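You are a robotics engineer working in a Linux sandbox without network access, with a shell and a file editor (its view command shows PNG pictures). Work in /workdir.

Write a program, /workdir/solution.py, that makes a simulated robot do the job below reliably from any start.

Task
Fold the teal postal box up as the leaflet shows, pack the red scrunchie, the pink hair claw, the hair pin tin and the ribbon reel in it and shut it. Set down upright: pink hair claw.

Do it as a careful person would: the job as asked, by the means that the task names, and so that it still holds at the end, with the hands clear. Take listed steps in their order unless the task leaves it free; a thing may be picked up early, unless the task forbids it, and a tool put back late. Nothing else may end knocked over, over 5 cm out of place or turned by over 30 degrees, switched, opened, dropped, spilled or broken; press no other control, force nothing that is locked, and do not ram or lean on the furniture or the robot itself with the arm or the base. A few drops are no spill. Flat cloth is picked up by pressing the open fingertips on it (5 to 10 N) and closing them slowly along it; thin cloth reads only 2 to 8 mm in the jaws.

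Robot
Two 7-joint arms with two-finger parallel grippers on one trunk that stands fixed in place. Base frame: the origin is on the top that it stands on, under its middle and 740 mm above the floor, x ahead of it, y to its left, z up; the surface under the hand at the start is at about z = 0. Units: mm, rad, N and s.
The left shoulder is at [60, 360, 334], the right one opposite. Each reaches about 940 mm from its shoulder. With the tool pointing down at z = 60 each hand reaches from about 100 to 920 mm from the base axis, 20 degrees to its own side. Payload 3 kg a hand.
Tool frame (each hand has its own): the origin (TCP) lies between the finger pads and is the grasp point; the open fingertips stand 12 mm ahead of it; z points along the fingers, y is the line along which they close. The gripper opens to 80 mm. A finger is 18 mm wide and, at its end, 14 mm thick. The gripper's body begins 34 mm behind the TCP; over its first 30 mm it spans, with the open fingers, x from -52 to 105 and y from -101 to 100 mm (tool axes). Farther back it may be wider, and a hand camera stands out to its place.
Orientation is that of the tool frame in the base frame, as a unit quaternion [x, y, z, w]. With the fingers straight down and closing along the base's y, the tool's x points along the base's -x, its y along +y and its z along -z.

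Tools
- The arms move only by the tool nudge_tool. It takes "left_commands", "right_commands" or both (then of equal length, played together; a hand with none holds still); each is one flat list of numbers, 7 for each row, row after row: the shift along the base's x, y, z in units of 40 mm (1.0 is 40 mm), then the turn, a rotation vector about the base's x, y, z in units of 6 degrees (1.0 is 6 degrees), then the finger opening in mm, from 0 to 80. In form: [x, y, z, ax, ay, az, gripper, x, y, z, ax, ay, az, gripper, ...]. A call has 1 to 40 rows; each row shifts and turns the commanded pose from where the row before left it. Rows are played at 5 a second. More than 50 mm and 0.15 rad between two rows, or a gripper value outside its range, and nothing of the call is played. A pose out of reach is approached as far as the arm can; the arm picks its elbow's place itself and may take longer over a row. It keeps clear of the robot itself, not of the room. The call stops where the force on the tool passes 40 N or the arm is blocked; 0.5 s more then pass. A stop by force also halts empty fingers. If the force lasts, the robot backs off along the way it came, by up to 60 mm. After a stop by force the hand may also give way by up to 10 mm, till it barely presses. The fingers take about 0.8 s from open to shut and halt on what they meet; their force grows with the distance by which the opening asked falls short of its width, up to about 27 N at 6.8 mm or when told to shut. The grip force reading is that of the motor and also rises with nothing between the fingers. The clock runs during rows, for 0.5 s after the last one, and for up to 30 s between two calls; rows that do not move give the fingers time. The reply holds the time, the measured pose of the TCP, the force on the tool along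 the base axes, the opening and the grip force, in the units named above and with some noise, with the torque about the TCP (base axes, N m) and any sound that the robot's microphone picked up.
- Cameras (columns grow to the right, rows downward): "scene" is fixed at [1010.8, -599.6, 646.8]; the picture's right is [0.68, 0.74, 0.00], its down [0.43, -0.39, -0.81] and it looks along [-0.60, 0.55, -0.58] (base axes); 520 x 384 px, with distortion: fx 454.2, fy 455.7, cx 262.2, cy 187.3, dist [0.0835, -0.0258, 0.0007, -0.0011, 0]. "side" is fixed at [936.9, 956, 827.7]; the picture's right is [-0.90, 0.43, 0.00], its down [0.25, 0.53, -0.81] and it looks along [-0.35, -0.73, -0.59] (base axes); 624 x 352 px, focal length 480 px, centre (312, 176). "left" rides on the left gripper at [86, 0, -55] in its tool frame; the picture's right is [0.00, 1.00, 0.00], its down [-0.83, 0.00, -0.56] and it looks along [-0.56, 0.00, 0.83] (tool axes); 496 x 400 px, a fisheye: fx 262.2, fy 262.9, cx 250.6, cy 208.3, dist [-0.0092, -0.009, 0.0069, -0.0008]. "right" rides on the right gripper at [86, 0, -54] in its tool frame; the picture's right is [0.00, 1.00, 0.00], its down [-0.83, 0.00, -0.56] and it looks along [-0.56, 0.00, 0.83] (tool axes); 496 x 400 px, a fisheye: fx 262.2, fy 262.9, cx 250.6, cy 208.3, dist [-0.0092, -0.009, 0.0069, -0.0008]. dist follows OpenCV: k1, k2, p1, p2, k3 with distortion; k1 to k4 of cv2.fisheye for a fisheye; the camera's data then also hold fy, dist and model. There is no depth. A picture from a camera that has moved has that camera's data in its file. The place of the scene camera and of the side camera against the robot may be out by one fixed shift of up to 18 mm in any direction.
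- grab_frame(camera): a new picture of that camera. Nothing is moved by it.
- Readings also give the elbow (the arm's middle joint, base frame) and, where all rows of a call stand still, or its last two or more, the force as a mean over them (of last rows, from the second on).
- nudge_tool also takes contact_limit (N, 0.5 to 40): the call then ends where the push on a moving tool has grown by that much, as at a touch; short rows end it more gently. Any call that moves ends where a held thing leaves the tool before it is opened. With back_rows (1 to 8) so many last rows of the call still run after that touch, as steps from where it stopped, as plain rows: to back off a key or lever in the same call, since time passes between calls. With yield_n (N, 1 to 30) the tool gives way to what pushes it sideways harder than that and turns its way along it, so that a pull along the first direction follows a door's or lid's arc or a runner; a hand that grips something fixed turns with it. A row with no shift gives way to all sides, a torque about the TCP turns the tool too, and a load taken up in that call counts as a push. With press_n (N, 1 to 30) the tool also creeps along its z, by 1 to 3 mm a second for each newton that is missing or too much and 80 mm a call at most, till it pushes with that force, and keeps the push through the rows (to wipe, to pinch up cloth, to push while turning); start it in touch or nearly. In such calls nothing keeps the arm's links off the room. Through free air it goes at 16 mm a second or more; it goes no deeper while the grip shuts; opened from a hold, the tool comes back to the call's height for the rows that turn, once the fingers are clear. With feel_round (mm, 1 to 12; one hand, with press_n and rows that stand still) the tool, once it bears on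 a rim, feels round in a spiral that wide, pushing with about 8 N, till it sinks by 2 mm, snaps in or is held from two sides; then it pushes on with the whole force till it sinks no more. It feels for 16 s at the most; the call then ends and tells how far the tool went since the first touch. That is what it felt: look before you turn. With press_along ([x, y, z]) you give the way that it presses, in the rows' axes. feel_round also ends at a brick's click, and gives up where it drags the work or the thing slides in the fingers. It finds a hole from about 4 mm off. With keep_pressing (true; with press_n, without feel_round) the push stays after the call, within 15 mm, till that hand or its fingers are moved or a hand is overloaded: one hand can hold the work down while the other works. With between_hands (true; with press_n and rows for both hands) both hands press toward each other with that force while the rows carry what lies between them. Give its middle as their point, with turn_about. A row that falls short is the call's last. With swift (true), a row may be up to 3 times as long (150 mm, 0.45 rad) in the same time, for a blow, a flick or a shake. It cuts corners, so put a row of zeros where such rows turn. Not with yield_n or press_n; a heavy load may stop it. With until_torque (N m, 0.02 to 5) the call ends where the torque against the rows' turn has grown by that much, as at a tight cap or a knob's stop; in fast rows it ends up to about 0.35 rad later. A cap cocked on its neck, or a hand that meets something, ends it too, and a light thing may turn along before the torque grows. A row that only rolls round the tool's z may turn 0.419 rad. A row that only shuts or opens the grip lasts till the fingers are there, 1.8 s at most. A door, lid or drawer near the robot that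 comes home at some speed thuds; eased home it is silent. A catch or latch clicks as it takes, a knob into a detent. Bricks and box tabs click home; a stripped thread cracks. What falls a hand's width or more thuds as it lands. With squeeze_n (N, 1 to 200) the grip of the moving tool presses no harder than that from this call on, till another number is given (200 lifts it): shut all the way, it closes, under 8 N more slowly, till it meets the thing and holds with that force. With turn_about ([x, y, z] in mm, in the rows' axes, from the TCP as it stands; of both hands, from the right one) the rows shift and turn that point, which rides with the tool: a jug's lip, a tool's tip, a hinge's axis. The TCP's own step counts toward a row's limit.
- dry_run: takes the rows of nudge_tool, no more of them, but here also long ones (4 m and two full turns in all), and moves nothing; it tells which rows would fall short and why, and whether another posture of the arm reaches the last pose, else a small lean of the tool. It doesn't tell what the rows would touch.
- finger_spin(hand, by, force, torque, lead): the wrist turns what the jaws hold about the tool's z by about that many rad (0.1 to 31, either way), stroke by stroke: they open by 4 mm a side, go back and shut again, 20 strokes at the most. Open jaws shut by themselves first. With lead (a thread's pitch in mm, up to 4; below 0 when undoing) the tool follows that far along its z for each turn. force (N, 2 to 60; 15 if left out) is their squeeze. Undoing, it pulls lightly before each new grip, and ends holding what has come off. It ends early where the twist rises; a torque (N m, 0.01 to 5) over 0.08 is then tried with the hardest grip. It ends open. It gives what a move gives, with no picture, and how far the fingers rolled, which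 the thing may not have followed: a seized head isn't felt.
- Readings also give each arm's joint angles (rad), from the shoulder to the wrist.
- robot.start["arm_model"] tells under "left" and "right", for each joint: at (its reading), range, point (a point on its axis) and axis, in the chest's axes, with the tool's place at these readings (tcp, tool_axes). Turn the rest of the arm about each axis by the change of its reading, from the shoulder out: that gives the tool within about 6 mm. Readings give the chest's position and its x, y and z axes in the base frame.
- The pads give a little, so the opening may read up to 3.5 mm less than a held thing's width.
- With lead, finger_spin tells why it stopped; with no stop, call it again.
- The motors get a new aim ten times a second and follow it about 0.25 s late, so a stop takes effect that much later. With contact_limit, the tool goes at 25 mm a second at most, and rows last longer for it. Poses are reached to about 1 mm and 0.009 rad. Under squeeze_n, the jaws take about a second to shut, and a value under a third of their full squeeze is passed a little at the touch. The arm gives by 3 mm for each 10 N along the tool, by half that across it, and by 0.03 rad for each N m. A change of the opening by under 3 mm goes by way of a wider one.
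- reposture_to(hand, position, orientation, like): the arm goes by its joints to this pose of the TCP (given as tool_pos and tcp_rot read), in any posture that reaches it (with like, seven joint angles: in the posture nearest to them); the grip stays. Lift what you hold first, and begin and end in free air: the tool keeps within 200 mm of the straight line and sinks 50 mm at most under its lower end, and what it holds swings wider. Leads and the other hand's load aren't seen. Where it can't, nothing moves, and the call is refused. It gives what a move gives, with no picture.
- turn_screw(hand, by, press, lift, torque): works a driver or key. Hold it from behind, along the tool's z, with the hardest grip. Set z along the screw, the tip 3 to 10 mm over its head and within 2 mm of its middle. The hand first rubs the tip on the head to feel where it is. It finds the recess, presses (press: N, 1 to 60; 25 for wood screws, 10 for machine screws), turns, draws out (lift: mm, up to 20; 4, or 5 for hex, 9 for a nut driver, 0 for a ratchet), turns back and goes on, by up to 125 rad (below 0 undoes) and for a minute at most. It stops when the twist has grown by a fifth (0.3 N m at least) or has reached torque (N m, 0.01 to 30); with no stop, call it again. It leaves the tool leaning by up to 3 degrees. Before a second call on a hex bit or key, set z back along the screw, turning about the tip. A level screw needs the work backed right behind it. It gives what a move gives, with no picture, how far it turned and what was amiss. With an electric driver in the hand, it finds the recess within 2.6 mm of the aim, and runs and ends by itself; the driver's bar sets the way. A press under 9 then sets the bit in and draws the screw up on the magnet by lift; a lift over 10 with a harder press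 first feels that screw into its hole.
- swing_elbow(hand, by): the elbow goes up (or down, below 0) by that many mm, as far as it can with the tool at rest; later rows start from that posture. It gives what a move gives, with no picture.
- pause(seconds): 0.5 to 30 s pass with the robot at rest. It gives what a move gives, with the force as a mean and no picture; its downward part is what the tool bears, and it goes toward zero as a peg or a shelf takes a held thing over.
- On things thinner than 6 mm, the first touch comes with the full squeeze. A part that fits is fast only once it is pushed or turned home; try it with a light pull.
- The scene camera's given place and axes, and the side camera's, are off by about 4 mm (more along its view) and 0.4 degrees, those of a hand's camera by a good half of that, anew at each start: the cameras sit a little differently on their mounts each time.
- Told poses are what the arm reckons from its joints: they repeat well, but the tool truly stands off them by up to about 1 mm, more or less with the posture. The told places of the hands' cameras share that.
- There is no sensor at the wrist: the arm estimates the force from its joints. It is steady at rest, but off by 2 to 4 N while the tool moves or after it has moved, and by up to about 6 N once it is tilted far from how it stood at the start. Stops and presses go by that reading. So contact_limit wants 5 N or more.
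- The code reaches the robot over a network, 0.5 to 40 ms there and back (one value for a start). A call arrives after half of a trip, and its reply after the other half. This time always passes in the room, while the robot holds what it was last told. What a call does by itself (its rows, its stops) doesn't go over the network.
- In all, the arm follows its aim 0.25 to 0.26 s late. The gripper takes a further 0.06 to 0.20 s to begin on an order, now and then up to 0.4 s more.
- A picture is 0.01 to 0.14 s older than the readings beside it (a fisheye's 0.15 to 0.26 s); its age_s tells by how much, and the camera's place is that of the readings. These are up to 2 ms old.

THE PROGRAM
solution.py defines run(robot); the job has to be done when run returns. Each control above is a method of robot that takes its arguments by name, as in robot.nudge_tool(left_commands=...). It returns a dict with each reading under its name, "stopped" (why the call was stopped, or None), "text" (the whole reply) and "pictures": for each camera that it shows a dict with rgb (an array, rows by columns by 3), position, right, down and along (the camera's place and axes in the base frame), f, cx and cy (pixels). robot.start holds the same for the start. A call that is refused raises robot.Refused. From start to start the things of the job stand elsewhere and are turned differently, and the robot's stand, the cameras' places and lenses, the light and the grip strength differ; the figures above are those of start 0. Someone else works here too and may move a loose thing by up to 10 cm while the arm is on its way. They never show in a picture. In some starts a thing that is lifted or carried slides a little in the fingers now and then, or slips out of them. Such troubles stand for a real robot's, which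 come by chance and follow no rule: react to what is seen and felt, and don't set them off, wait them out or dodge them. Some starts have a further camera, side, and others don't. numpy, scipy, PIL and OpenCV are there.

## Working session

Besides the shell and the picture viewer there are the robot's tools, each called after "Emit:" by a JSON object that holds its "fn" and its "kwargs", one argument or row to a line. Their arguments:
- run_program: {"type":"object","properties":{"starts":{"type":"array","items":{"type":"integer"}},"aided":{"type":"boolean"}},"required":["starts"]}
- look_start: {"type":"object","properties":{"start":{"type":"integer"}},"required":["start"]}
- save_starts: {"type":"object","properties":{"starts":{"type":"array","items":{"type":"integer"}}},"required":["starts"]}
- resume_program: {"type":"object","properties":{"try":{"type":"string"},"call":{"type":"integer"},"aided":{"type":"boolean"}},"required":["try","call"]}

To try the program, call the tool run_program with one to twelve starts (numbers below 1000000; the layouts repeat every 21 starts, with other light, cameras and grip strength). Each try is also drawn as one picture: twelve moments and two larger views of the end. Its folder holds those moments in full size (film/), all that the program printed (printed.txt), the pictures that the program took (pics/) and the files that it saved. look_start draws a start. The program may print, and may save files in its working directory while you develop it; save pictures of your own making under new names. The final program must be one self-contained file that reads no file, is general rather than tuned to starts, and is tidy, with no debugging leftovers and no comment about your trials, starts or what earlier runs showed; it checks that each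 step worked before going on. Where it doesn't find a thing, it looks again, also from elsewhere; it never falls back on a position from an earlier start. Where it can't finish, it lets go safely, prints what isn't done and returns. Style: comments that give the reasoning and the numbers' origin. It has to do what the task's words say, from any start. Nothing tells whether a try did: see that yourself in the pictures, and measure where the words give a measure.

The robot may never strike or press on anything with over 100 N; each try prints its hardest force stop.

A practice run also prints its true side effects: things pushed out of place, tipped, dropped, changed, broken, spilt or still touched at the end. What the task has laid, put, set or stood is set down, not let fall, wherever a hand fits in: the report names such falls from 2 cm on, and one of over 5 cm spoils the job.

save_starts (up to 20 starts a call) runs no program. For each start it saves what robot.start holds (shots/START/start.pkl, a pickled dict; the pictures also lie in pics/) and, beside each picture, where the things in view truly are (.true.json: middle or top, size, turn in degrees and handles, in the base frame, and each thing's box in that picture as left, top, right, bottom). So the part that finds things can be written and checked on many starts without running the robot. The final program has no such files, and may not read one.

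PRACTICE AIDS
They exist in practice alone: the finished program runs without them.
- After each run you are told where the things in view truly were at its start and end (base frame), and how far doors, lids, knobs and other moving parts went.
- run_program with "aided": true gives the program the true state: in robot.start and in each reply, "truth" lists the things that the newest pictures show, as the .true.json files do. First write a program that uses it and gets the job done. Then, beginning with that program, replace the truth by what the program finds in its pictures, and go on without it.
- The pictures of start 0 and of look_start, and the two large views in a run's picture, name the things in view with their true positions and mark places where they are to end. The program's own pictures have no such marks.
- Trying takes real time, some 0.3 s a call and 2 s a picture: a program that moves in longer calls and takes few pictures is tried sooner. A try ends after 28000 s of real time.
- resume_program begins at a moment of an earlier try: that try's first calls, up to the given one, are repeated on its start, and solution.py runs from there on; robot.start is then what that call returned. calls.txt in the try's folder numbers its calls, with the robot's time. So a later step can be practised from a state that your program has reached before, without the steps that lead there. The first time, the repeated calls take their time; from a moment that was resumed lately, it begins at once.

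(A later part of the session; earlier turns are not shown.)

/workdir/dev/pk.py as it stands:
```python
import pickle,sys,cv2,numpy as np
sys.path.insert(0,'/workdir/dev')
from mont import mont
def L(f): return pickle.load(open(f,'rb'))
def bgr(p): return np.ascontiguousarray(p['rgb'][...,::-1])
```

Emit:
{"fn": "run_program", "kwargs": {
  "starts": [46,47,48,49,51,54,57,59,60,62],
  "aided": true
}}

```text
start 46: the program ran to its end; ended at 873 s after 414 calls; force stops 4, the hardest at 40 N; side effects: none; picture: runs/098_start46/film.png
truly, at the start (base frame, mm): teal postal box middle [526.0, 61.0, 2.0], turned 5.0 degrees; red scrunchie middle [495.0, -223.0, 14.0], its own corners [[517.0, -240.0, 14.0], [516.0, -204.0, 13.0], [472.0, -204.0, 13.0], [471.0, -238.0, 14.0]], 73% lying open; teal postal box inside top [526.0, 63.0, 3.0], turned 5.0 degrees; pink hair claw middle [491.0, -305.0, 19.0], turned 87.0 degrees; hair pin tin middle [401.0, -301.0, 14.0], turned 87.0 degrees; ribbon reel middle [405.0, -219.0, 15.0], turned 87.0 degrees; teal postal box right side middle [642.0, 71.0, 2.0], turned to 0.0 degrees (shut 90.0, open 0.0); teal postal box right front ear middle [652.0, -51.0, 2.0], turned to -0.0 degrees (shut 90.0, open 0.0); teal postal box front wall middle [536.0, -60.0, 2.0], turned to -0.0 degrees (shut 90.0, open 0.0); teal postal box wall top middle [539.0, -87.0, 2.0], turned to -0.0 degrees (shut 90.0, open 0.0); teal postal box right back ear middle [632.0, 191.0, 2.0], turned to 0.0 degrees (shut 90.0, open 0.0); teal postal box inner wall middle [541.0, -115.0, 2.0], turned to 0.0 degrees (shut 90.0, open 0.0); teal postal box back wall middle [516.0, 182.0, 2.0], turned to -0.0 degrees (shut 90.0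, open 0.0); teal postal box left side middle [411.0, 52.0, 2.0], turned to 0.0 degrees (shut 90.0, open 0.0); teal postal box left front ear middle [421.0, -70.0, 2.0], turned to -0.0 degrees (shut 90.0, open 0.0); teal postal box right lid wing middle [612.0, 310.0, 2.0], turned to 0.0 degrees (shut 90.0, open 0.0)
truly, at the end (base frame, mm): teal postal box middle [523.0, -7.0, 2.0], turned 0.0 degrees; red scrunchie middle [561.0, -51.0, 12.0], its own corners [[584.0, -35.0, 13.0], [549.0, -26.0, 12.0], [537.0, -68.0, 12.0], [570.0, -78.0, 12.0]], 72% lying open; teal postal box inside top [523.0, -5.0, 3.0], turned 0.0 degrees; pink hair claw middle [488.0, -46.0, 18.0], turned 45.0 degrees; hair pin tin middle [489.0, 27.0, 13.0], turned 172.0 degrees; ribbon reel middle [561.0, 29.0, 14.0], turned 72.0 degrees; teal postal box lid middle [523.0, 0.0, 47.0], turned to 94.4 degrees (shut 90.0, open 0.0); teal postal box wall top middle [522.0, -100.0, 51.0], turned to 85.0 degrees (shut 90.0, open 0.0); teal postal box left lid wing middle [438.0, -1.0, 28.0], turned to 94.6 degrees (shut 90.0, open 0.0); teal postal box right lid wing middle [609.0, -3.0, 28.0], turned to 91.9 degrees (shut 90.0, open 0.0); teal postal box inner wall middle [522.0, -96.0, 27.0], turned to 94.1 degrees (shut 90.0, open 0.0); teal postal box lid flap middle [522.0, -92.0, 24.0], turned to 85.4 degrees (shut 90.0, open 0.0); teal postal box front wall middle [522.0, -103.0, 26.0], turned to 89.4 degrees (shut 90.0, open 0.0); teal postal box right side middle [615.0, -7.0, 26.0], turned to 89.7 degrees (shut 90.0, open 0.0); teal postal box left side middle [431.0, -6.0, 26.0], turned to 89.6 degrees (shut 90.0, open 0.0); teal postal box back wall middle [524.0, 91.0, 26.0],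 turned to 87.6 degrees (shut 90.0, open 0.0)
truly, parts that move: teal postal box right side turns from 90 (shut) to 0 (open) degrees: 0 at the start, 0 to 136.3 on the way, 89.7 at the end; teal postal box right front ear turns from 90 (shut) to 0 (open) degrees: -0 at the start, -3.8 to 147.1 on the way, 89.6 at the end; teal postal box front wall turns from 90 (shut) to 0 (open) degrees: -0 at the start, -0.2 to 90.6 on the way, 89.4 at the end; teal postal box wall top turns from 90 (shut) to 0 (open) degrees: -0 at the start, -0.3 to 87.2 on the way, 85 at the end; teal postal box right back ear turns from 90 (shut) to 0 (open) degrees: 0 at the start, -3.7 to 161.1 on the way, 90.2 at the end; teal postal box inner wall turns from 90 (shut) to 0 (open) degrees: 0 at the start, 0 to 124.9 on the way, 94.1 at the end; teal postal box back wall turns from 90 (shut) to 0 (open) degrees: -0 at the start, -1.7 to 87.6 on the way, 87.6 at the end; teal postal box left side turns from 90 (shut) to 0 (open) degrees: 0 at the start, 0 to 139.5 on the way, 89.6 at the end
raising the far side: stopped in row 5 (right hand): the force on the tool passed its limit at 40 N (the readings are from after the stop); the commanded pose is now the measured one
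raising the near side: stopped in row 4 (right hand): the force on the tool passed its limit at 40 N (the readings are from after the stop); the commanded pose is now the measured one

start 47: the program ran to its end; ended at 871 s after 406 calls; force stops 1, the hardest at 40 N; side effects: none; picture: runs/098_start47/film.png
truly, at the start (base frame, mm): teal postal box middle [462.0, 61.0, 2.0], turned 10.0 degrees; red scrunchie middle [485.0, -225.0, 14.0], its own corners [[508.0, -242.0, 14.0], [505.0, -206.0, 13.0], [461.0, -208.0, 13.0], [462.0, -242.0, 14.0]], 72% lying open; teal postal box inside top [462.0, 62.0, 3.0], turned 10.0 degrees; pink hair claw middle [485.0, -307.0, 19.0], turned 90.0 degrees; hair pin tin middle [395.0, -307.0, 14.0], turned 90.0 degrees; ribbon reel middle [395.0, -225.0, 15.0], turned 90.0 degrees; teal postal box right front ear middle [598.0, -39.0, 2.0], turned to -0.0 degrees (shut 90.0, open 0.0); teal postal box right side middle [576.0, 82.0, 2.0], turned to 0.0 degrees (shut 90.0, open 0.0); order tray middle [440.0, -266.0, 6.0], turned 90.0 degrees; teal postal box front wall middle [484.0, -59.0, 2.0], turned to -0.0 degrees (shut 90.0, open 0.0); teal postal box wall top middle [489.0, -86.0, 2.0], turned to -0.0 degrees (shut 90.0, open 0.0); teal postal box right back ear middle [554.0, 200.0, 2.0], turned to 0.0 degrees (shut 90.0, open 0.0); teal postal box inner wall middle [494.0, -113.0, 2.0], turned to 0.0 degrees (shut 90.0, open 0.0); teal postal box back wall middle [440.0, 180.0, 2.0], turned to -0.0 degrees (shut 90.0, open 0.0); teal postal box left front ear middle [370.0, -81.0, 2.0], turned to -0.0 degrees (shut 90.0, open 0.0); teal postal box left side middle [348.0, 39.0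, 2.0], turned to 0.0 degrees (shut 90.0, open 0.0)
truly, at the end (base frame, mm): teal postal box middle [531.0, -11.0, 2.0], turned 3.0 degrees; red scrunchie middle [569.0, -51.0, 12.0], its own corners [[590.0, -34.0, 13.0], [555.0, -27.0, 12.0], [546.0, -70.0, 12.0], [580.0, -78.0, 12.0]], 72% lying open; teal postal box inside top [531.0, -9.0, 3.0], turned 3.0 degrees; pink hair claw middle [496.0, -52.0, 18.0], turned 48.0 degrees; hair pin tin middle [493.0, 21.0, 13.0], turned 178.0 degrees; ribbon reel middle [564.0, 27.0, 14.0], turned 77.0 degrees; teal postal box lid middle [531.0, -4.0, 47.0], turned to 93.9 degrees (shut 90.0, open 0.0); teal postal box wall top middle [536.0, -104.0, 51.0], turned to 88.3 degrees (shut 90.0, open 0.0); teal postal box left lid wing middle [445.0, -11.0, 28.0], turned to 94.4 degrees (shut 90.0, open 0.0); teal postal box right lid wing middle [616.0, -2.0, 28.0], turned to 93.8 degrees (shut 90.0, open 0.0); teal postal box inner wall middle [536.0, -100.0, 27.0], turned to 90.9 degrees (shut 90.0, open 0.0); teal postal box lid flap middle [536.0, -96.0, 24.0], turned to 85.9 degrees (shut 90.0, open 0.0); teal postal box left side middle [439.0, -16.0, 26.0], turned to 89.7 degrees (shut 90.0, open 0.0); teal postal box front wall middle [536.0, -107.0, 26.0], turned to 89.4 degrees (shut 90.0, open 0.0); teal postal box right side middle [622.0, -6.0, 26.0], turned to 90.7 degrees (shut 90.0, open 0.0); teal postal box back wall middle [526.0, 87.0, 26.0], turned to 88.1 degrees (shut 90.0, open 0.0)
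truly, parts that move: teal postal box right front ear turns from 90 (shut) to 0 (open) degrees: -0 at the start, -12.7 to 146.7 on the way, 89.6 at the end; teal postal box right side turns from 90 (shut) to 0 (open) degrees: 0 at the start, 0 to 140.6 on the way, 90.7 at the end; teal postal box front wall turns from 90 (shut) to 0 (open) degrees: -0 at the start, -0 to 90.5 on the way, 89.4 at the end; teal postal box wall top turns from 90 (shut) to 0 (open) degrees: -0 at the start, -0.3 to 89.5 on the way, 88.3 at the end; teal postal box right back ear turns from 90 (shut) to 0 (open) degrees: 0 at the start, -12.7 to 162.6 on the way, 93.3 at the end; teal postal box inner wall turns from 90 (shut) to 0 (open) degrees: 0 at the start, 0 to 111.1 on the way, 90.9 at the end; teal postal box back wall turns from 90 (shut) to 0 (open) degrees: -0 at the start, -0.7 to 88.1 on the way, 88.1 at the end; teal postal box left front ear turns from 90 (shut) to 0 (open) degrees: -0 at the start, -0.5 to 147.1 on the way, 89.6 at the end

start 48: the program ran to its end; ended at 963 s after 458 calls; force stops 0; side effects: none; picture: runs/098_start48/film.png
truly, at the start (base frame, mm): teal postal box middle [65.0, -174.0, 2.0], turned -175.0 degrees; red scrunchie middle [99.0, 132.0, 14.0], its own corners [[76.0, 148.0, 14.0], [79.0, 112.0, 13.0], [122.0, 114.0, 13.0], [121.0, 148.0, 14.0]], 72% lying open; teal postal box inside top [66.0, -176.0, 3.0], turned -175.0 degrees; pink hair claw middle [99.0, 214.0, 19.0], turned -90.0 degrees; hair pin tin middle [189.0, 214.0, 14.0], turned -90.0 degrees; ribbon reel middle [189.0, 132.0, 15.0], turned -90.0 degrees; box leaflet middle [408.0, -185.0, 133.0], turned -81.0 degrees
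truly, at the end (base frame, mm): teal postal box middle [124.0, -144.0, 2.0], turned 179.0 degrees; red scrunchie middle [87.0, -178.0, 12.0], its own corners [[105.0, -156.0, 13.0], [69.0, -157.0, 13.0], [68.0, -201.0, 12.0], [102.0, -202.0, 13.0]], 71% lying open; teal postal box inside top [124.0, -145.0, 3.0], turned 179.0 degrees; pink hair claw middle [89.0, -103.0, 18.0], turned -45.0 degrees; hair pin tin middle [158.0, -107.0, 13.0], turned -175.0 degrees; ribbon reel middle [160.0, -174.0, 14.0], turned -85.0 degrees; box leaflet middle [406.0, -186.0, 133.0], turned -82.0 degrees
truly, parts that move: teal postal box left side turns from 90 (shut) to 0 (open) degrees: 0 at the start, -0.2 to 141.3 on the way, 89.7 at the end; teal postal box left back ear turns from 90 (shut) to 0 (open) degrees: 0 at the start, -14.1 to 163.1 on the way, 89.4 at the end; teal postal box left front ear turns from 90 (shut) to 0 (open) degrees: -0 at the start, -14.1 to 147.9 on the way, 89.6 at the end; teal postal box left lid wing turns from 90 (shut) to 0 (open) degrees: 0 at the start, 0 to 154.5 on the way, 92 at the end; teal postal box back wall turns from 90 (shut) to 0 (open) degrees: -0 at the start, -0.7 to 88.1 on the way, 87.6 at the end; teal postal box front wall turns from 90 (shut) to 0 (open) degrees: -0 at the start, -0.8 to 90.6 on the way, 89.4 at the end; teal postal box wall top turns from 90 (shut) to 0 (open) degrees: -0 at the start, -0.3 to 97.1 on the way, 89.8 at the end; teal postal box inner wall turns from 90 (shut) to 0 (open) degrees: 0 at the start, 0 to 108.4 on the way, 89.4 at the end

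start 49: the program ran to its end; ended at 957 s after 451 calls; force stops 0; side effects: none; picture: runs/098_start49/film.png
truly, at the start (base frame, mm): teal postal box middle [178.0, -178.0, 2.0], turned 171.0 degrees; red scrunchie middle [98.0, 129.0, 14.0], its own corners [[73.0, 143.0, 14.0], [81.0, 107.0, 13.0], [124.0, 116.0, 13.0], [118.0, 149.0, 14.0]], 72% lying open; teal postal box inside top [178.0, -180.0, 3.0], turned 171.0 degrees; pink hair claw middle [86.0, 211.0, 19.0], turned -82.0 degrees; hair pin tin middle [175.0, 223.0, 14.0], turned -82.0 degrees; ribbon reel middle [187.0, 142.0, 15.0], turned -82.0 degrees; box leaflet middle [484.0, -72.0, 133.0], turned -85.0 degrees; teal postal box left front ear middle [312.0, -76.0, 2.0], turned to -0.0 degrees (shut 90.0, open 0.0); teal postal box left side middle [293.0, -197.0, 2.0], turned to 0.0 degrees (shut 90.0, open 0.0)
truly, at the end (base frame, mm): teal postal box middle [219.0, -73.0, 2.0], turned 179.0 degrees; red scrunchie middle [180.0, -109.0, 12.0], its own corners [[193.0, -84.0, 13.0], [158.0, -93.0, 13.0], [166.0, -136.0, 12.0], [199.0, -129.0, 13.0]], 71% lying open; teal postal box inside top [219.0, -74.0, 3.0], turned 179.0 degrees; pink hair claw middle [184.0, -33.0, 18.0], turned -45.0 degrees; hair pin tin middle [252.0, -35.0, 13.0], turned -168.0 degrees; ribbon reel middle [254.0, -105.0, 14.0], turned -77.0 degrees; box leaflet middle [483.0, -70.0, 133.0], turned -85.0 degrees
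truly, parts that move: teal postal box left front ear turns from 90 (shut) to 0 (open) degrees: -0 at the start, -13.9 to 147.7 on the way, 89.6 at the end; teal postal box left side turns from 90 (shut) to 0 (open) degrees: 0 at the start, 0 to 141.2 on the way, 89.7 at the end; teal postal box left lid wing turns from 90 (shut) to 0 (open) degrees: 0 at the start, 0 to 156.2 on the way, 93 at the end; teal postal box inner wall turns from 90 (shut) to 0 (open) degrees: 0 at the start, 0 to 123.5 on the way, 93.7 at the end; teal postal box wall top turns from 90 (shut) to 0 (open) degrees: -0 at the start, -0.3 to 88.4 on the way, 85.5 at the end; teal postal box front wall turns from 90 (shut) to 0 (open) degrees: -0 at the start, -0.8 to 90.6 on the way, 89.4 at the end; teal postal box left back ear turns from 90 (shut) to 0 (open) degrees: 0 at the start, -13.9 to 162.1 on the way, 90 at the end; teal postal box back wall turns from 90 (shut) to 0 (open) degrees: -0 at the start, -1.6 to 87.9 on the way, 87.6 at the end

start 51: the program ran to its end; ended at 300 s after 170 calls; force stops 9, the hardest at 50 N; side effects: none; picture: runs/098_start51/film.png
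truly, at the start (base frame, mm): teal postal box middle [480.0, 69.0, 2.0], turned -8.0 degrees; red scrunchie middle [498.0, -255.0, 14.0], its own corners [[520.0, -272.0, 14.0], [518.0, -236.0, 13.0], [474.0, -237.0, 13.0], [475.0, -271.0, 14.0]], 72% lying open; teal postal box inside top [480.0, 70.0, 3.0], turned -8.0 degrees; pink hair claw middle [496.0, -337.0, 19.0], turned 89.0 degrees; hair pin tin middle [406.0, -335.0, 14.0], turned 89.0 degrees; ribbon reel middle [408.0, -253.0, 15.0], turned 89.0 degrees; order tray middle [452.0, -295.0, 6.0], turned 89.0 degrees; teal postal box right side middle [595.0, 53.0, 2.0], turned to 0.0 degrees (shut 90.0, open 0.0); teal postal box right back ear middle [611.0, 172.0, 2.0], turned to 0.0 degrees (shut 90.0, open 0.0); teal postal box right front ear middle [578.0, -69.0, 2.0], turned to -0.0 degrees (shut 90.0, open 0.0); teal postal box back wall middle [496.0, 189.0, 2.0], turned to -0.0 degrees (shut 90.0, open 0.0); teal postal box front wall middle [463.0, -52.0, 2.0], turned to -0.0 degrees (shut 90.0, open 0.0); teal postal box wall top middle [460.0, -79.0, 2.0], turned to -0.0 degrees (shut 90.0, open 0.0); teal postal box right lid wing middle [618.0, 292.0, 2.0], turned to 0.0 degrees (shut 90.0, open 0.0); teal postal box inner wall middle [456.0, -106.0, 2.0], turned to 0.0 degrees (shut 90.0, open 0.0); teal postal box left side middle [365.0, 84.0, 2.0], turned to 0.0 degrees (shut 90.0, open 0.0)
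truly, at the end (base frame, mm): teal postal box middle [520.0, 29.0, 2.0], turned -4.0 degrees; red scrunchie middle [498.0, -255.0, 14.0], its own corners [[520.0, -272.0, 14.0], [518.0, -236.0, 13.0], [474.0, -237.0, 13.0], [475.0, -271.0, 14.0]], 72% lying open; teal postal box inside top [520.0, 31.0, 3.0], turned -4.0 degrees; pink hair claw middle [496.0, -337.0, 19.0], turned 89.0 degrees; hair pin tin middle [406.0, -335.0, 14.0], turned 89.0 degrees; ribbon reel middle [408.0, -253.0, 15.0], turned 89.0 degrees; teal postal box right front ear middle [628.0, -101.0, 2.0], turned to 0.1 degrees (shut 90.0, open 0.0); teal postal box left back ear middle [412.0, 157.0, 2.0], turned to 0.5 degrees (shut 90.0, open 0.0); teal postal box back wall middle [528.0, 150.0, 2.0], turned to 0.0 degrees (shut 90.0, open 0.0); teal postal box left lid wing middle [430.0, 276.0, 2.0], turned to 0.4 degrees (shut 90.0, open 0.0); teal postal box left side middle [404.0, 36.0, 2.0], turned to -0.0 degrees (shut 90.0, open 0.0); teal postal box right side middle [636.0, 21.0, 2.0], turned to 1.3 degrees (shut 90.0, open 0.0); teal postal box lid middle [536.0, 266.0, 2.0], turned to -0.0 degrees (shut 90.0, open 0.0); teal postal box front wall middle [512.0, -92.0, 2.0], turned to 0.0 degrees (shut 90.0, open 0.0); teal postal box wall top middle [510.0, -120.0, 2.0], turned to -0.0 degrees (shut 90.0, open 0.0); teal postal box inner wall middle [509.0, -147.0, 2.0], turned to -0.0 degrees (shut 90.0, open 0.0)
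truly, parts that move: teal postal box right side turns from 90 (shut) to 0 (open) degrees: 0 at the start, 0 to 1.8 on the way, 1.3 at the end; teal postal box right back ear turns from 90 (shut) to 0 (open) degrees: 0 at the start, 0 to 0 on the way, 0 at the end; teal postal box right front ear turns from 90 (shut) to 0 (open) degrees: -0 at the start, -0 to 0.1 on the way, 0.1 at the end; teal postal box back wall turns from 90 (shut) to 0 (open) degrees: -0 at the start, -0 to 0.1 on the way, 0 at the end; teal postal box front wall turns from 90 (shut) to 0 (open) degrees: -0 at the start, -0 to 0.1 on the way, 0 at the end; teal postal box wall top turns from 90 (shut) to 0 (open) degrees: -0 at the start, -0 to -0 on the way, -0 at the end; teal postal box right lid wing turns from 90 (shut) to 0 (open) degrees: 0 at the start, 0 to 0.3 on the way, 0.2 at the end; teal postal box inner wall turns from 90 (shut) to 0 (open) degrees: 0 at the start, 0 to 0 on the way, -0 at the end
moving the flat box into reach: stopped in row 9 (left hand): the force on the tool passed its limit at 40 N (the readings are from after the stop); the commanded pose is now the measured one
raising the far side: stopped in row 7 (right hand): the force on the tool passed its limit at 41 N (the readings are from after the stop); the commanded pose is now the measured one
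raising the far side: stopped in row 6 (right hand): the force on the tool passed its limit at 44 N (the readings are from after the stop); the commanded pose is now the measured one
raising the far side: stopped in row 6 (right hand): the force on the tool passed its limit at 45 N (the readings are from after the stop); the commanded pose is now the measured one
raising the far side: stopped in row 7 (right hand): the force on the tool passed its limit at 48 N (the readings are from after the stop); the commanded pose is now the measured one
raising the far side: stopped in row 6 (right hand): the force on the tool passed its limit at 48 N (the readings are from after the stop); the commanded pose is now the measured one
raising the far side: stopped in row 7 (right hand): the force on the tool passed its limit at 50 N (the readings are from after the stop); the commanded pose is now the measured one
raising the far side: stopped in row 6 (right hand): the force on the tool passed its limit at 46 N (the readings are from after the stop); the commanded pose is now the measured one
raising the far side: stopped in row 6 (right hand): the force on the tool passed its limit at 44 N (the readings are from after the stop); the commanded pose is now the measured one
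FAILED raising the far side did not work

start 54: the program ran to its end; ended at 1030 s after 500 calls; force stops 2, the hardest at 42 N; side effects: none; picture: runs/098_start54/film.png
truly, at the start (base frame, mm): teal postal box middle [430.0, 73.0, 2.0], turned -6.0 degrees; red scrunchie middle [459.0, -235.0, 14.0], its own corners [[484.0, -248.0, 14.0], [476.0, -213.0, 13.0], [433.0, -222.0, 13.0], [439.0, -255.0, 14.0]], 71% lying open; teal postal box inside top [430.0, 74.0, 3.0], turned -6.0 degrees; pink hair claw middle [471.0, -316.0, 19.0], turned 98.0 degrees; hair pin tin middle [382.0, -330.0, 14.0], turned 98.0 degrees; ribbon reel middle [370.0, -248.0, 15.0], turned 98.0 degrees; teal postal box right front ear middle [531.0, -62.0, 2.0], turned to -0.0 degrees (shut 90.0, open 0.0); teal postal box right side middle [545.0, 60.0, 2.0], turned to 0.0 degrees (shut 90.0, open 0.0); teal postal box front wall middle [416.0, -48.0, 2.0], turned to -0.0 degrees (shut 90.0, open 0.0); teal postal box wall top middle [413.0, -76.0, 2.0], turned to -0.0 degrees (shut 90.0, open 0.0); teal postal box inner wall middle [410.0, -103.0, 2.0], turned to 0.0 degrees (shut 90.0, open 0.0); teal postal box right back ear middle [559.0, 180.0, 2.0], turned to 0.0 degrees (shut 90.0, open 0.0); order tray middle [420.0, -282.0, 6.0], turned 98.0 degrees; teal postal box back wall middle [444.0, 193.0, 2.0], turned to -0.0 degrees (shut 90.0, open 0.0); teal postal box left front ear middle [301.0, -36.0, 2.0], turned to -0.0 degrees (shut 90.0, open 0.0); teal postal box left side middle [314.0, 86.0, 2.0], turned to 0.0 degrees (shut 90.0, open 0.0)
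truly, at the end (base frame, mm): teal postal box middle [514.0, -27.0, 2.0], turned -4.0 degrees; red scrunchie middle [550.0, -73.0, 12.0], its own corners [[572.0, -56.0, 13.0], [536.0, -49.0, 12.0], [528.0, -92.0, 12.0], [561.0, -100.0, 12.0]], 73% lying open; teal postal box inside top [514.0, -26.0, 3.0], turned -4.0 degrees; pink hair claw middle [476.0, -65.0, 18.0], turned 39.0 degrees; hair pin tin middle [483.0, 8.0, 13.0], turned 179.0 degrees; ribbon reel middle [552.0, 4.0, 14.0], turned 79.0 degrees; teal postal box lid middle [514.0, -20.0, 47.0], turned to 94.3 degrees (shut 90.0, open 0.0); teal postal box wall top middle [507.0, -121.0, 51.0], turned to 85.5 degrees (shut 90.0, open 0.0); teal postal box right lid wing middle [600.0, -29.0, 28.0], turned to 93.0 degrees (shut 90.0, open 0.0); teal postal box inner wall middle [508.0, -117.0, 27.0], turned to 93.7 degrees (shut 90.0, open 0.0); teal postal box left lid wing middle [429.0, -17.0, 28.0], turned to 93.3 degrees (shut 90.0, open 0.0); teal postal box lid flap middle [508.0, -112.0, 24.0], turned to 85.5 degrees (shut 90.0, open 0.0); teal postal box right side middle [605.0, -34.0, 26.0], turned to 90.1 degrees (shut 90.0, open 0.0); teal postal box front wall middle [507.0, -124.0, 26.0], turned to 89.4 degrees (shut 90.0, open 0.0); teal postal box left side middle [423.0, -21.0, 26.0], turned to 89.6 degrees (shut 90.0, open 0.0); teal postal box back wall middle [521.0, 70.0, 26.0], turned to 87.7 degrees (shut 90.0, open 0.0)
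truly, parts that move: teal postal box right front ear turns from 90 (shut) to 0 (open) degrees: -0 at the start, -14.1 to 147.7 on the way, 89.6 at the end; teal postal box right side turns from 90 (shut) to 0 (open) degrees: 0 at the start, 0 to 141.3 on the way, 90.1 at the end; teal postal box front wall turns from 90 (shut) to 0 (open) degrees: -0 at the start, -0.1 to 90.6 on the way, 89.4 at the end; teal postal box wall top turns from 90 (shut) to 0 (open) degrees: -0 at the start, -0.3 to 87.5 on the way, 85.5 at the end; teal postal box inner wall turns from 90 (shut) to 0 (open) degrees: 0 at the start, 0 to 124.5 on the way, 93.7 at the end; teal postal box right back ear turns from 90 (shut) to 0 (open) degrees: 0 at the start, -14.1 to 161.8 on the way, 91.3 at the end; teal postal box back wall turns from 90 (shut) to 0 (open) degrees: -0 at the start, -0.7 to 87.7 on the way, 87.7 at the end; teal postal box left front ear turns from 90 (shut) to 0 (open) degrees: -0 at the start, -0.6 to 147.3 on the way, 89.6 at the end
folding the far wing: stopped in row 7 (left hand): the force on the tool passed its limit at 42 N (the readings are from after the stop); the commanded pose is now the measured one
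folding the far wing: stopped in row 7 (left hand): the force on the tool passed its limit at 41 N (the readings are from after the stop); the commanded pose is now the measured one

start 57: the program ran to its end; ended at 845 s after 392 calls; force stops 2, the hardest at 45 N; side effects: none; picture: runs/098_start57/film.png
truly, at the start (base frame, mm): teal postal box middle [507.0, 38.0, 2.0], turned -28.0 degrees; red scrunchie middle [464.0, -234.0, 14.0], its own corners [[485.0, -253.0, 14.0], [485.0, -216.0, 13.0], [441.0, -215.0, 13.0], [439.0, -249.0, 14.0]], 72% lying open; teal postal box inside top [508.0, 39.0, 3.0], turned -28.0 degrees; pink hair claw middle [457.0, -316.0, 19.0], turned 85.0 degrees; hair pin tin middle [367.0, -308.0, 14.0], turned 85.0 degrees; ribbon reel middle [374.0, -227.0, 15.0], turned 85.0 degrees; teal postal box right side middle [610.0, -17.0, 2.0], turned to 0.0 degrees (shut 90.0, open 0.0); teal postal box right front ear middle [551.0, -125.0, 2.0], turned to -0.0 degrees (shut 90.0, open 0.0); order tray middle [415.0, -271.0, 6.0], turned 85.0 degrees; teal postal box front wall middle [450.0, -69.0, 2.0], turned to -0.0 degrees (shut 90.0, open 0.0); teal postal box right back ear middle [667.0, 89.0, 2.0], turned to 0.0 degrees (shut 90.0, open 0.0); teal postal box wall top middle [436.0, -93.0, 2.0], turned to -0.0 degrees (shut 90.0, open 0.0); teal postal box back wall middle [565.0, 145.0, 2.0], turned to -0.0 degrees (shut 90.0, open 0.0); teal postal box inner wall middle [423.0, -117.0, 2.0], turned to -0.0 degrees (shut 90.0, open 0.0); teal postal box left side middle [405.0, 93.0, 2.0], turned to -0.0 degrees (shut 90.0, open 0.0); teal postal box left front ear middle [347.0, -15.0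, 2.0], turned to -0.0 degrees (shut 90.0, open 0.0)
truly, at the end (base frame, mm): teal postal box middle [519.0, -29.0, 2.0], turned -5.0 degrees; red scrunchie middle [552.0, -76.0, 12.0], its own corners [[575.0, -61.0, 13.0], [541.0, -50.0, 12.0], [527.0, -91.0, 12.0], [559.0, -103.0, 12.0]], 71% lying open; teal postal box inside top [519.0, -28.0, 3.0], turned -5.0 degrees; pink hair claw middle [480.0, -67.0, 18.0], turned 39.0 degrees; hair pin tin middle [486.0, 6.0, 13.0], turned 165.0 degrees; ribbon reel middle [560.0, 2.0, 14.0], turned 75.0 degrees; teal postal box lid middle [519.0, -23.0, 47.0], turned to 93.9 degrees (shut 90.0, open 0.0); teal postal box wall top middle [511.0, -122.0, 51.0], turned to 89.1 degrees (shut 90.0, open 0.0); teal postal box left lid wing middle [433.0, -18.0, 28.0], turned to 93.9 degrees (shut 90.0, open 0.0); teal postal box right lid wing middle [605.0, -32.0, 28.0], turned to 92.1 degrees (shut 90.0, open 0.0); teal postal box inner wall middle [511.0, -119.0, 27.0], turned to 90.0 degrees (shut 90.0, open 0.0); teal postal box lid flap middle [512.0, -114.0, 24.0], turned to 85.9 degrees (shut 90.0, open 0.0); teal postal box left side middle [428.0, -22.0, 26.0], turned to 91.1 degrees (shut 90.0, open 0.0); teal postal box right side middle [610.0, -37.0, 26.0], turned to 89.6 degrees (shut 90.0, open 0.0); teal postal box front wall middle [511.0, -126.0, 26.0], turned to 89.4 degrees (shut 90.0, open 0.0); teal postal box back wall middle [526.0, 68.0, 26.0], turned to 88.1 degrees (shut 90.0, open 0.0)
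truly, parts that move: teal postal box right side turns from 90 (shut) to 0 (open) degrees: 0 at the start, 0 to 139.9 on the way, 89.6 at the end; teal postal box right front ear turns from 90 (shut) to 0 (open) degrees: -0 at the start, -11.2 to 147.4 on the way, 89.6 at the end; teal postal box front wall turns from 90 (shut) to 0 (open) degrees: -0 at the start, -0 to 90.5 on the way, 89.4 at the end; teal postal box right back ear turns from 90 (shut) to 0 (open) degrees: 0 at the start, -11.2 to 162.5 on the way, 92.2 at the end; teal postal box wall top turns from 90 (shut) to 0 (open) degrees: -0 at the start, -0.3 to 97.5 on the way, 89.1 at the end; teal postal box back wall turns from 90 (shut) to 0 (open) degrees: -0 at the start, -0.7 to 88.1 on the way, 88.1 at the end; teal postal box inner wall turns from 90 (shut) to 0 (open) degrees: -0 at the start, -0 to 110.9 on the way, 90 at the end; teal postal box left side turns from 90 (shut) to 0 (open) degrees: -0 at the start, -0 to 139.9 on the way, 91.1 at the end
raising the far side: stopped in row 6 (right hand): the force on the tool passed its limit at 45 N (the readings are from after the stop); the commanded pose is now the measured one

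start 59: the program ran to its end; ended at 907 s after 425 calls; force stops 3, the hardest at 40 N; side effects: none; picture: runs/098_start59/film.png
truly, at the start (base frame, mm): teal postal box middle [461.0, 63.0, 2.0], turned -10.0 degrees; red scrunchie middle [470.0, -236.0, 14.0], its own corners [[494.0, -251.0, 14.0], [489.0, -215.0, 13.0], [446.0, -219.0, 13.0], [448.0, -253.0, 14.0]], 72% lying open; teal postal box inside top [461.0, 65.0, 3.0], turned -10.0 degrees; pink hair claw middle [474.0, -318.0, 19.0], turned 93.0 degrees; hair pin tin middle [384.0, -322.0, 14.0], turned 93.0 degrees; ribbon reel middle [381.0, -240.0, 15.0], turned 93.0 degrees; order tray middle [427.0, -279.0, 6.0], turned 93.0 degrees; teal postal box front wall middle [439.0, -56.0, 2.0], turned to -0.0 degrees (shut 90.0, open 0.0); teal postal box right side middle [575.0, 42.0, 2.0], turned to 0.0 degrees (shut 90.0, open 0.0); teal postal box wall top middle [434.0, -84.0, 2.0], turned to -0.0 degrees (shut 90.0, open 0.0); teal postal box right front ear middle [553.0, -78.0, 2.0], turned to -0.0 degrees (shut 90.0, open 0.0); teal postal box inner wall middle [430.0, -111.0, 2.0], turned to 0.0 degrees (shut 90.0, open 0.0); teal postal box left side middle [347.0, 84.0, 2.0], turned to 0.0 degrees (shut 90.0, open 0.0); teal postal box left front ear middle [325.0, -37.0, 2.0], turned to -0.0 degrees (shut 90.0, open 0.0); teal postal box back wall middle [482.0, 182.0, 2.0], turned to -0.0 degrees (shut 90.0, open 0.0); teal postal box right back ear middle [596.0, 161.0, 2.0], turned to 0.0 degrees (shut 90.0, open 0.0)
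truly, at the end (base frame, mm): teal postal box middle [541.0, -15.0, 2.0], turned 6.0 degrees; red scrunchie middle [581.0, -54.0, 12.0], its own corners [[602.0, -36.0, 13.0], [566.0, -31.0, 12.0], [559.0, -74.0, 12.0], [592.0, -80.0, 12.0]], 72% lying open; teal postal box inside top [540.0, -13.0, 3.0], turned 6.0 degrees; pink hair claw middle [507.0, -58.0, 18.0], turned 49.0 degrees; hair pin tin middle [502.0, 15.0, 13.0], turned -176.0 degrees; ribbon reel middle [575.0, 24.0, 14.0], turned 83.0 degrees; teal postal box lid middle [540.0, -8.0, 47.0], turned to 94.2 degrees (shut 90.0, open 0.0); teal postal box wall top middle [550.0, -108.0, 51.0], turned to 89.5 degrees (shut 90.0, open 0.0); teal postal box left lid wing middle [455.0, -19.0, 28.0], turned to 95.4 degrees (shut 90.0, open 0.0); teal postal box right lid wing middle [626.0, -2.0, 28.0], turned to 92.6 degrees (shut 90.0, open 0.0); teal postal box inner wall middle [549.0, -104.0, 26.0], turned to 89.7 degrees (shut 90.0, open 0.0); teal postal box lid flap middle [549.0, -100.0, 24.0], turned to 85.6 degrees (shut 90.0, open 0.0); teal postal box left side middle [450.0, -24.0, 26.0], turned to 90.5 degrees (shut 90.0, open 0.0); teal postal box front wall middle [550.0, -111.0, 26.0], turned to 89.4 degrees (shut 90.0, open 0.0); teal postal box right side middle [631.0, -6.0, 26.0], turned to 91.3 degrees (shut 90.0, open 0.0); teal postal box back wall middle [531.0, 82.0, 26.0], turned to 87.9 degrees (shut 90.0, open 0.0)
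truly, parts that move: teal postal box front wall turns from 90 (shut) to 0 (open) degrees: -0 at the start, -0.3 to 90.6 on the way, 89.4 at the end; teal postal box right side turns from 90 (shut) to 0 (open) degrees: 0 at the start, 0 to 141.3 on the way, 91.3 at the end; teal postal box wall top turns from 90 (shut) to 0 (open) degrees: -0 at the start, -0.3 to 97.7 on the way, 89.5 at the end; teal postal box right front ear turns from 90 (shut) to 0 (open) degrees: -0 at the start, -14.1 to 147.6 on the way, 89.6 at the end; teal postal box inner wall turns from 90 (shut) to 0 (open) degrees: 0 at the start, 0 to 109.8 on the way, 89.7 at the end; teal postal box left side turns from 90 (shut) to 0 (open) degrees: 0 at the start, 0 to 139.2 on the way, 90.5 at the end; teal postal box left front ear turns from 90 (shut) to 0 (open) degrees: -0 at the start, -0.9 to 148.2 on the way, 89.6 at the end; teal postal box back wall turns from 90 (shut) to 0 (open) degrees: -0 at the start, -1 to 87.9 on the way, 87.9 at the end

start 60: the program ran to its end; ended at 947 s after 451 calls; force stops 0; side effects: none; picture: runs/098_start60/film.png
truly, at the start (base frame, mm): teal postal box middle [173.0, -123.0, 2.0], turned 172.0 degrees; red scrunchie middle [102.0, 130.0, 14.0], its own corners [[78.0, 144.0, 14.0], [84.0, 108.0, 13.0], [128.0, 115.0, 13.0], [123.0, 149.0, 14.0]], 70% lying open; teal postal box inside top [173.0, -125.0, 3.0], turned 172.0 degrees; pink hair claw middle [94.0, 212.0, 19.0], turned -84.0 degrees; hair pin tin middle [184.0, 221.0, 14.0], turned -84.0 degrees; ribbon reel middle [192.0, 139.0, 15.0], turned -84.0 degrees; box leaflet middle [519.0, -65.0, 133.0], turned -72.0 degrees
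truly, at the end (base frame, mm): teal postal box middle [229.0, -61.0, 2.0], turned 179.0 degrees; red scrunchie middle [191.0, -95.0, 12.0], its own corners [[205.0, -70.0, 13.0], [169.0, -78.0, 13.0], [177.0, -121.0, 12.0], [210.0, -115.0, 12.0]], 71% lying open; teal postal box inside top [229.0, -62.0, 3.0], turned 179.0 degrees; pink hair claw middle [195.0, -20.0, 18.0], turned -47.0 degrees; hair pin tin middle [264.0, -24.0, 13.0], turned -170.0 degrees; ribbon reel middle [263.0, -93.0, 14.0], turned -80.0 degrees; box leaflet middle [519.0, -61.0, 133.0], turned -73.0 degrees
truly, parts that move: teal postal box left front ear turns from 90 (shut) to 0 (open) degrees: -0 at the start, -22.6 to 146.7 on the way, 89.6 at the end; teal postal box left side turns from 90 (shut) to 0 (open) degrees: 0 at the start, -0.1 to 144.2 on the way, 89.7 at the end; teal postal box left back ear turns from 90 (shut) to 0 (open) degrees: 0 at the start, -22.5 to 163.7 on the way, 92 at the end; teal postal box back wall turns from 90 (shut) to 0 (open) degrees: -0 at the start, -0.7 to 88 on the way, 87.9 at the end; teal postal box front wall turns from 90 (shut) to 0 (open) degrees: -0 at the start, -0.1 to 90.6 on the way, 89.4 at the end; teal postal box wall top turns from 90 (shut) to 0 (open) degrees: -0 at the start, -0.4 to 91.4 on the way, 89 at the end; teal postal box inner wall turns from 90 (shut) to 0 (open) degrees: 0 at the start, 0 to 109.2 on the way, 90.2 at the end; teal postal box left lid wing turns from 90 (shut) to 0 (open) degrees: 0 at the start, 0 to 155.1 on the way, 92.3 at the end

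start 62: the program ran to its end; ended at 970 s after 456 calls; force stops 3, the hardest at 40 N; side effects: none; picture: runs/098_start62/film.png
truly, at the start (base frame, mm): teal postal box middle [117.0, -178.0, 2.0], turned 164.0 degrees; red scrunchie middle [104.0, 136.0, 14.0], its own corners [[83.0, 155.0, 14.0], [82.0, 118.0, 13.0], [125.0, 115.0, 13.0], [129.0, 149.0, 14.0]], 73% lying open; teal postal box inside top [117.0, -179.0, 3.0], turned 164.0 degrees; pink hair claw middle [114.0, 217.0, 19.0], turned -97.0 degrees; hair pin tin middle [203.0, 206.0, 14.0], turned -97.0 degrees; ribbon reel middle [193.0, 125.0, 15.0], turned -97.0 degrees; box leaflet middle [502.0, -61.0, 133.0], turned -97.0 degrees; teal postal box left front ear middle [262.0, -91.0, 2.0], turned to -0.0 degrees (shut 90.0, open 0.0); teal postal box inner wall middle [165.0, -8.0, 2.0], turned to 0.0 degrees (shut 90.0, open 0.0); teal postal box wall top middle [157.0, -34.0, 2.0], turned to -0.0 degrees (shut 90.0, open 0.0); teal postal box left side middle [229.0, -209.0, 2.0], turned to 0.0 degrees (shut 90.0, open 0.0); teal postal box front wall middle [150.0, -61.0, 2.0], turned to -0.0 degrees (shut 90.0, open 0.0); order tray middle [154.0, 171.0, 6.0], turned -97.0 degrees
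truly, at the end (base frame, mm): teal postal box middle [229.0, -61.0, 2.0], turned 180.0 degrees; red scrunchie middle [190.0, -96.0, 12.0], its own corners [[206.0, -73.0, 13.0], [170.0, -77.0, 13.0], [173.0, -121.0, 12.0], [207.0, -118.0, 13.0]], 72% lying open; teal postal box inside top [229.0, -63.0, 3.0], turned 180.0 degrees; pink hair claw middle [194.0, -20.0, 18.0], turned -45.0 degrees; hair pin tin middle [265.0, -23.0, 13.0], turned -173.0 degrees; ribbon reel middle [265.0, -95.0, 14.0], turned -82.0 degrees; box leaflet middle [503.0, -58.0, 133.0], turned -98.0 degrees
truly, parts that move: teal postal box left front ear turns from 90 (shut) to 0 (open) degrees: -0 at the start, -14 to 147.7 on the way, 89.6 at the end; teal postal box inner wall turns from 90 (shut) to 0 (open) degrees: 0 at the start, 0 to 108.2 on the way, 89.2 at the end; teal postal box wall top turns from 90 (shut) to 0 (open) degrees: -0 at the start, -0.2 to 98.7 on the way, 89.9 at the end; teal postal box left side turns from 90 (shut) to 0 (open) degrees: 0 at the start, -0.1 to 141.3 on the way, 90.1 at the end; teal postal box front wall turns from 90 (shut) to 0 (open) degrees: -0 at the start, -1.1 to 90.6 on the way, 89.4 at the end; teal postal box left back ear turns from 90 (shut) to 0 (open) degrees: 0 at the start, -14 to 160.9 on the way, 89.4 at the end; teal postal box back wall turns from 90 (shut) to 0 (open) degrees: -0 at the start, -0.6 to 87.8 on the way, 87.6 at the end; teal postal box left lid wing turns from 90 (shut) to 0 (open) degrees: 0 at the start, 0 to 155.5 on the way, 92.6 at the end
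moving the flat box into reach: stopped in row 8 (right hand): the force on the tool passed its limit at 40 N (the readings are from after the stop); the commanded pose is now the measured one
```

```bash
cd /workdir; sh dev/odd
```

```text
== 098_start46
  STOP 42 row 5 (right hand): limit at 40 N
  STOP 72 row 3 (right hand): limit at 40 N
  TXT 75 left hand row 10 (row 10: the arm would meet the robot's body; short by 2.0 mm and 0.0 rad)
  STOP 79 row 4 (right hand): limit at 40 N
  TXT 80 left hand row 9 (row 9: the arm would meet the other arm; short by 7.0 mm and 0.0 rad)
  TXT 103 left hand row 11 (row 11: the arm would meet the robot's body; short by 0.0 mm and 0.0 rad)
  STOP 137 row 6 (right hand): limit at 40 N
  STOP 184 row 6 (right hand): the held thing left the tool
  #414 t873 end real 1087 box 523 -7 -0.4 LS90 RS90 LFE90 RFE90 LBE90 RBE90 FW89 WT85 IW94 BW88 LID94 LW95 RW92 FL85 
  share 0.62 err 3.7 extra: {'insist': 2}
== 098_start47
  STOP 148 row 6 (right hand): the held thing left the tool
  STOP 149 row 4 (right hand): the held thing left the tool
  STOP 196 row 3 (left hand): limit at 40 N
  #406 t871 end real 1145 box 531 -11 3.0 LS90 RS91 LFE90 RFE90 LBE94 RBE93 FW89 WT88 IW91 BW88 LID94 LW94 RW94 FL86 
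  share 0.64 err 5.0 extra: {'tow': 1, 'fold_wing': 1}
== 098_start48
  #458 t963 end real 1182 box 124 -144 -0.8 LS90 RS91 LFE90 RFE90 LBE89 RBE94 FW89 WT90 IW89 BW88 LID94 LW92 RW92 FL85 
  share 0.61 err 4.4 extra: {'bring_blank': 1, 'claw': 2}
== 098_start49
  STOP 178 row 6 (left hand): the held thing left the tool
  #451 t956 end real 1215 box 219 -73 -0.6 LS90 RS90 LFE90 RFE90 LBE90 RBE93 FW89 WT86 IW94 BW88 LID94 LW93 RW95 FL85 
  share 0.62 err 4.9 extra: {'claw': 2}
== 098_start51
  STOP 11 row 9 (left hand): limit at 40 N
  STOP 46 row 7 (right hand): limit at 41 N
  STOP 63 row 6 (right hand): limit at 44 N
  STOP 80 row 6 (right hand): limit at 45 N
  STOP 97 row 7 (right hand): limit at 48 N
  STOP 114 row 6 (right hand): limit at 48 N
  STOP 131 row 7 (right hand): limit at 50 N
  STOP 149 row 6 (right hand): limit at 46 N
  STOP 166 row 6 (right hand): limit at 44 N
  PRINT FAILED raising the far side did not work
  #170 t300 end real 307 box 520 29 -3.8 LS-0 RS1 LFE0 RFE0 LBE0 RBE0 FW0 WT-0 IW-0 BW0 LID-0 LW0 RW0 FL0 
  share 0.87 err 2.9 extra: {'insist': 8}
== 098_start54
  STOP 229 row 7 (left hand): limit at 42 N
  STOP 317 row 7 (left hand): limit at 41 N
  #500 t1030 end real 1274 box 514 -27 -4.1 LS90 RS90 LFE90 RFE90 LBE91 RBE91 FW89 WT86 IW94 BW88 LID94 LW93 RW93 FL86 
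  share 0.63 err 4.3 extra: {'fold_wing': 2, 'insist': 2}
== 098_start57
  STOP 48 row 6 (right hand): limit at 45 N
  STOP 106 row 6 (left hand): limit at 40 N
  #392 t845 end real 1087 box 519 -29 -4.6 LS91 RS90 LFE90 RFE90 LBE93 RBE92 FW89 WT89 IW90 BW88 LID94 LW94 RW92 FL86 
  share 0.63 err 3.4 extra: {'bring_blank': 1, 'insist': 1}
== 098_start59
  STOP 117 row 6 (right hand): limit at 40 N
  STOP 124 row 6 (right hand): limit at 40 N
  STOP 215 row 3 (left hand): limit at 40 N
  #425 t906 end real 1135 box 541 -15 5.7 LS90 RS91 LFE90 RFE90 LBE93 RBE92 FW89 WT90 IW90 BW88 LID94 LW95 RW93 FL86 
  share 0.63 err 7.7 extra: {'bring_blank': 2, 'tow': 1, 'fold_wing': 1}
== 098_start60
  STOP 173 row 6 (left hand): the held thing left the tool
  #451 t946 end real 1201 box 229 -61 -1.3 LS90 RS90 LFE90 RFE90 LBE92 RBE93 FW89 WT89 IW90 BW88 LID94 LW92 RW93 FL86 
  share 0.62 err 5.5 extra: {'claw': 2}
== 098_start62
  STOP 35 row 8 (right hand): limit at 40 N
  STOP 103 row 4 (left hand): limit at 40 N
  TXT 106 right hand row 10 (row 10: the arm would meet the robot's body; short by 2.0 mm and 0.0 rad)
  STOP 137 row 3 (left hand): limit at 40 N
  #456 t969 end real 1173 box 229 -61 -0.3 LS90 RS91 LFE90 RFE90 LBE89 RBE92 FW89 WT90 IW89 BW88 LID94 LW93 RW94 FL85 
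  share 0.60 err 3.9 extra: {'insist': 1, 'claw': 2}
```

```bash
cd /workdir && cat dev/h.py | head -30; python3 dev/h.py 098_start51 33 66 right; grep -v STOP runs/098_start51/log.txt | cut -c1-130 | head -14
```

```text
import sys,glob; sys.path.insert(0,'/workdir/dev')
from pk import *; import numpy as np
a=sys.argv[1:]; run=(glob.glob('/workdir/runs/'+a[0]) or sorted(glob.glob('/workdir/runs/%s*'%('' if a[0]=='-' else a[0]))))[-1]
def H(f):
    f=open(f,'rb')
    while f.peek(1): yield pickle.load(f)
for n,d in H(run+'/hist.pkl'):
    if int(a[1])<=n<=int(a[2]):
        print(n,'t%.1f'%d['t'],*[f"{h[0]} {d[h+'_tool_pos']} f{d[h+'_force']} g{d[h+'_grip_width']}" for h in (a[3:] or ('left','right'))])
34 t67.5 r [521.9, 70.7, 264.0] f[1.4, 1.6, 1.1] g79.8
36 t71.2 r [650.3, 6.7, 97.0] f[1.7, 1.2, 1.8] g0.0
38 t72.5 r [650.3, 7.0, 97.1] f[1.8, 1.9, 1.3] g0.0
39 t73.8 r [650.2, 7.1, 97.1] f[2.2, 1.8, 0.5] g0.0
40 t75.5 r [650.2, 7.1, 97.3] f[2.1, 1.8, -0.2] g0.0
41 t76.6 r [674.3, 4.8, 16.5] f[0.6, 0.9, 0.2] g0.0
42 t79.3 r [674.0, 3.4, 9.3] f[0.1, 1.4, 0.0] g0.0
43 t80.7 r [674.1, 3.3, 8.7] f[0.4, 1.5, 0.6] g0.0
44 t82.0 r [669.5, 3.1, 10.8] f[9.8, 0.6, -0.1] g0.0
45 t83.3 r [669.3, 2.9, 11.0] f[17.0, 1.1, -2.0] g0.0
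46 t85.1 r [669.1, 1.8, 12.8] f[0.1, 0.7, 0.2] g0.1
47 t87.4 r [669.1, 1.8, 112.5] f[-0.1, 1.0, 0.0] g14.0
48 t89.7 r [669.2, 1.9, 113.0] f[0.0, 1.1, 0.3] g14.0
49 t91.4 r [662.9, -107.9, 112.5] f[0.7, 1.2, 0.7] g14.0
50 t94.2 r [520.7, 67.9, 263.6] f[-0.4, 0.2, 0.1] g80.0
52 t97.8 r [524.9, -241.8, 143.2] f[0.6, 0.6, 1.1] g80.0
53 t101.1 r [650.1, 5.9, 96.9] f[-0.2, 0.5, -0.2] g0.0
55 t102.4 r [650.1, 5.6, 97.0] f[-0.3, 0.7, -0.4] g0.0
56 t103.7 r [650.0, 5.8, 97.0] f[0.2, 0.4, -0.7] g0.0
57 t105.4 r [650.0, 5.8, 97.2] f[0.3, 0.3, -0.8] g0.0
58 t106.5 r [673.1, 3.8, 15.6] f[1.3, 1.8, 0.2] g0.0
59 t109.0 r [673.0, 4.2, 10.7] f[0.1, 1.2, 1.6] g0.0
60 t110.4 r [672.9, 3.9, 11.3] f[-0.2, 0.4, 2.1] g0.0
61 t111.7 r [669.1, 4.5, 11.7] f[10.9, 4.0, 0.5] g0.0
62 t113.0 r [668.9, 4.5, 11.7] f[17.7, 5.1, -2.3] g0.0
63 t114.7 r [669.2, 4.4, 12.4] f[2.6, 2.6, -1.5] g0.0
64 t117.0 r [669.2, 3.5, 113.1] f[0.7, 1.0, 0.0] g14.0
65 t119.3 r [668.7, 4.3, 113.2] f[0.7, 0.6, -0.6] g14.0
66 t121.0 r [662.9, -106.0, 112.8] f[1.2, 1.6, -1.0] g14.0
  cal [480.1  68.8   0. ] 352.4 0.98 0.99 1.00 0.98 [-0.1 -0.4 -6.  -0.1  0.1  0.2] [-0.8  0.6 -4.6 -0.3 -0.  -0. ]
PRINT moving the flat box into reach: stopped in row 9 (left hand): the force on the tool passed its limit at 40 N (the readings a
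#15 t26 look:insist 1.00 box 517 39 -5.5 err 1.2 0.6 0.2  
#23 t42 look:bring_blank 0.99 box 523 30 -3.2 err 1.7 0.0 0.2  
  cal [521.4  29.8   0. ] 356.8 1.00 0.98 1.00 1.00 1.00 1.00 [-1.4  0.5 -3.5 -0.1  0.3  0.2] [ 1.4  2.  -3.2 -0.1 -0.2 -0.2]
#37 t71 glance:raise_side 0.96 box 521 27 -3.0 err -0.6 -2.3 0.3 side 0/0 
PRINT raising the far side: stopped in row 7 (right hand): the force on the tool passed its limit at 41 N (the readings are from a
#51 t94 look:insist 1.00 box 521 29 -3.3 err -0.2 -0.2 0.3  
#54 t101 glance:raise_side 0.95 box 519 27 -3.2 err -1.2 -2.4 0.4 side 0/0 
PRINT raising the far side: stopped in row 6 (right hand): the force on the tool passed its limit at 44 N (the readings are from a
#68 t124 look:insist 1.00 box 520 30 -3.2 err 0.4 0.3 0.3  
#71 t131 glance:raise_side 0.92 box 518 27 -3.3 err -1.4 -2.9 0.2 side 0/1 
PRINT raising the far side: stopped in row 6 (right hand): the force on the tool passed its limit at 45 N (the readings are from a
#85 t153 look:insist 1.00 box 520 29 -3.3 err -0.4 -0.0 0.3  
```

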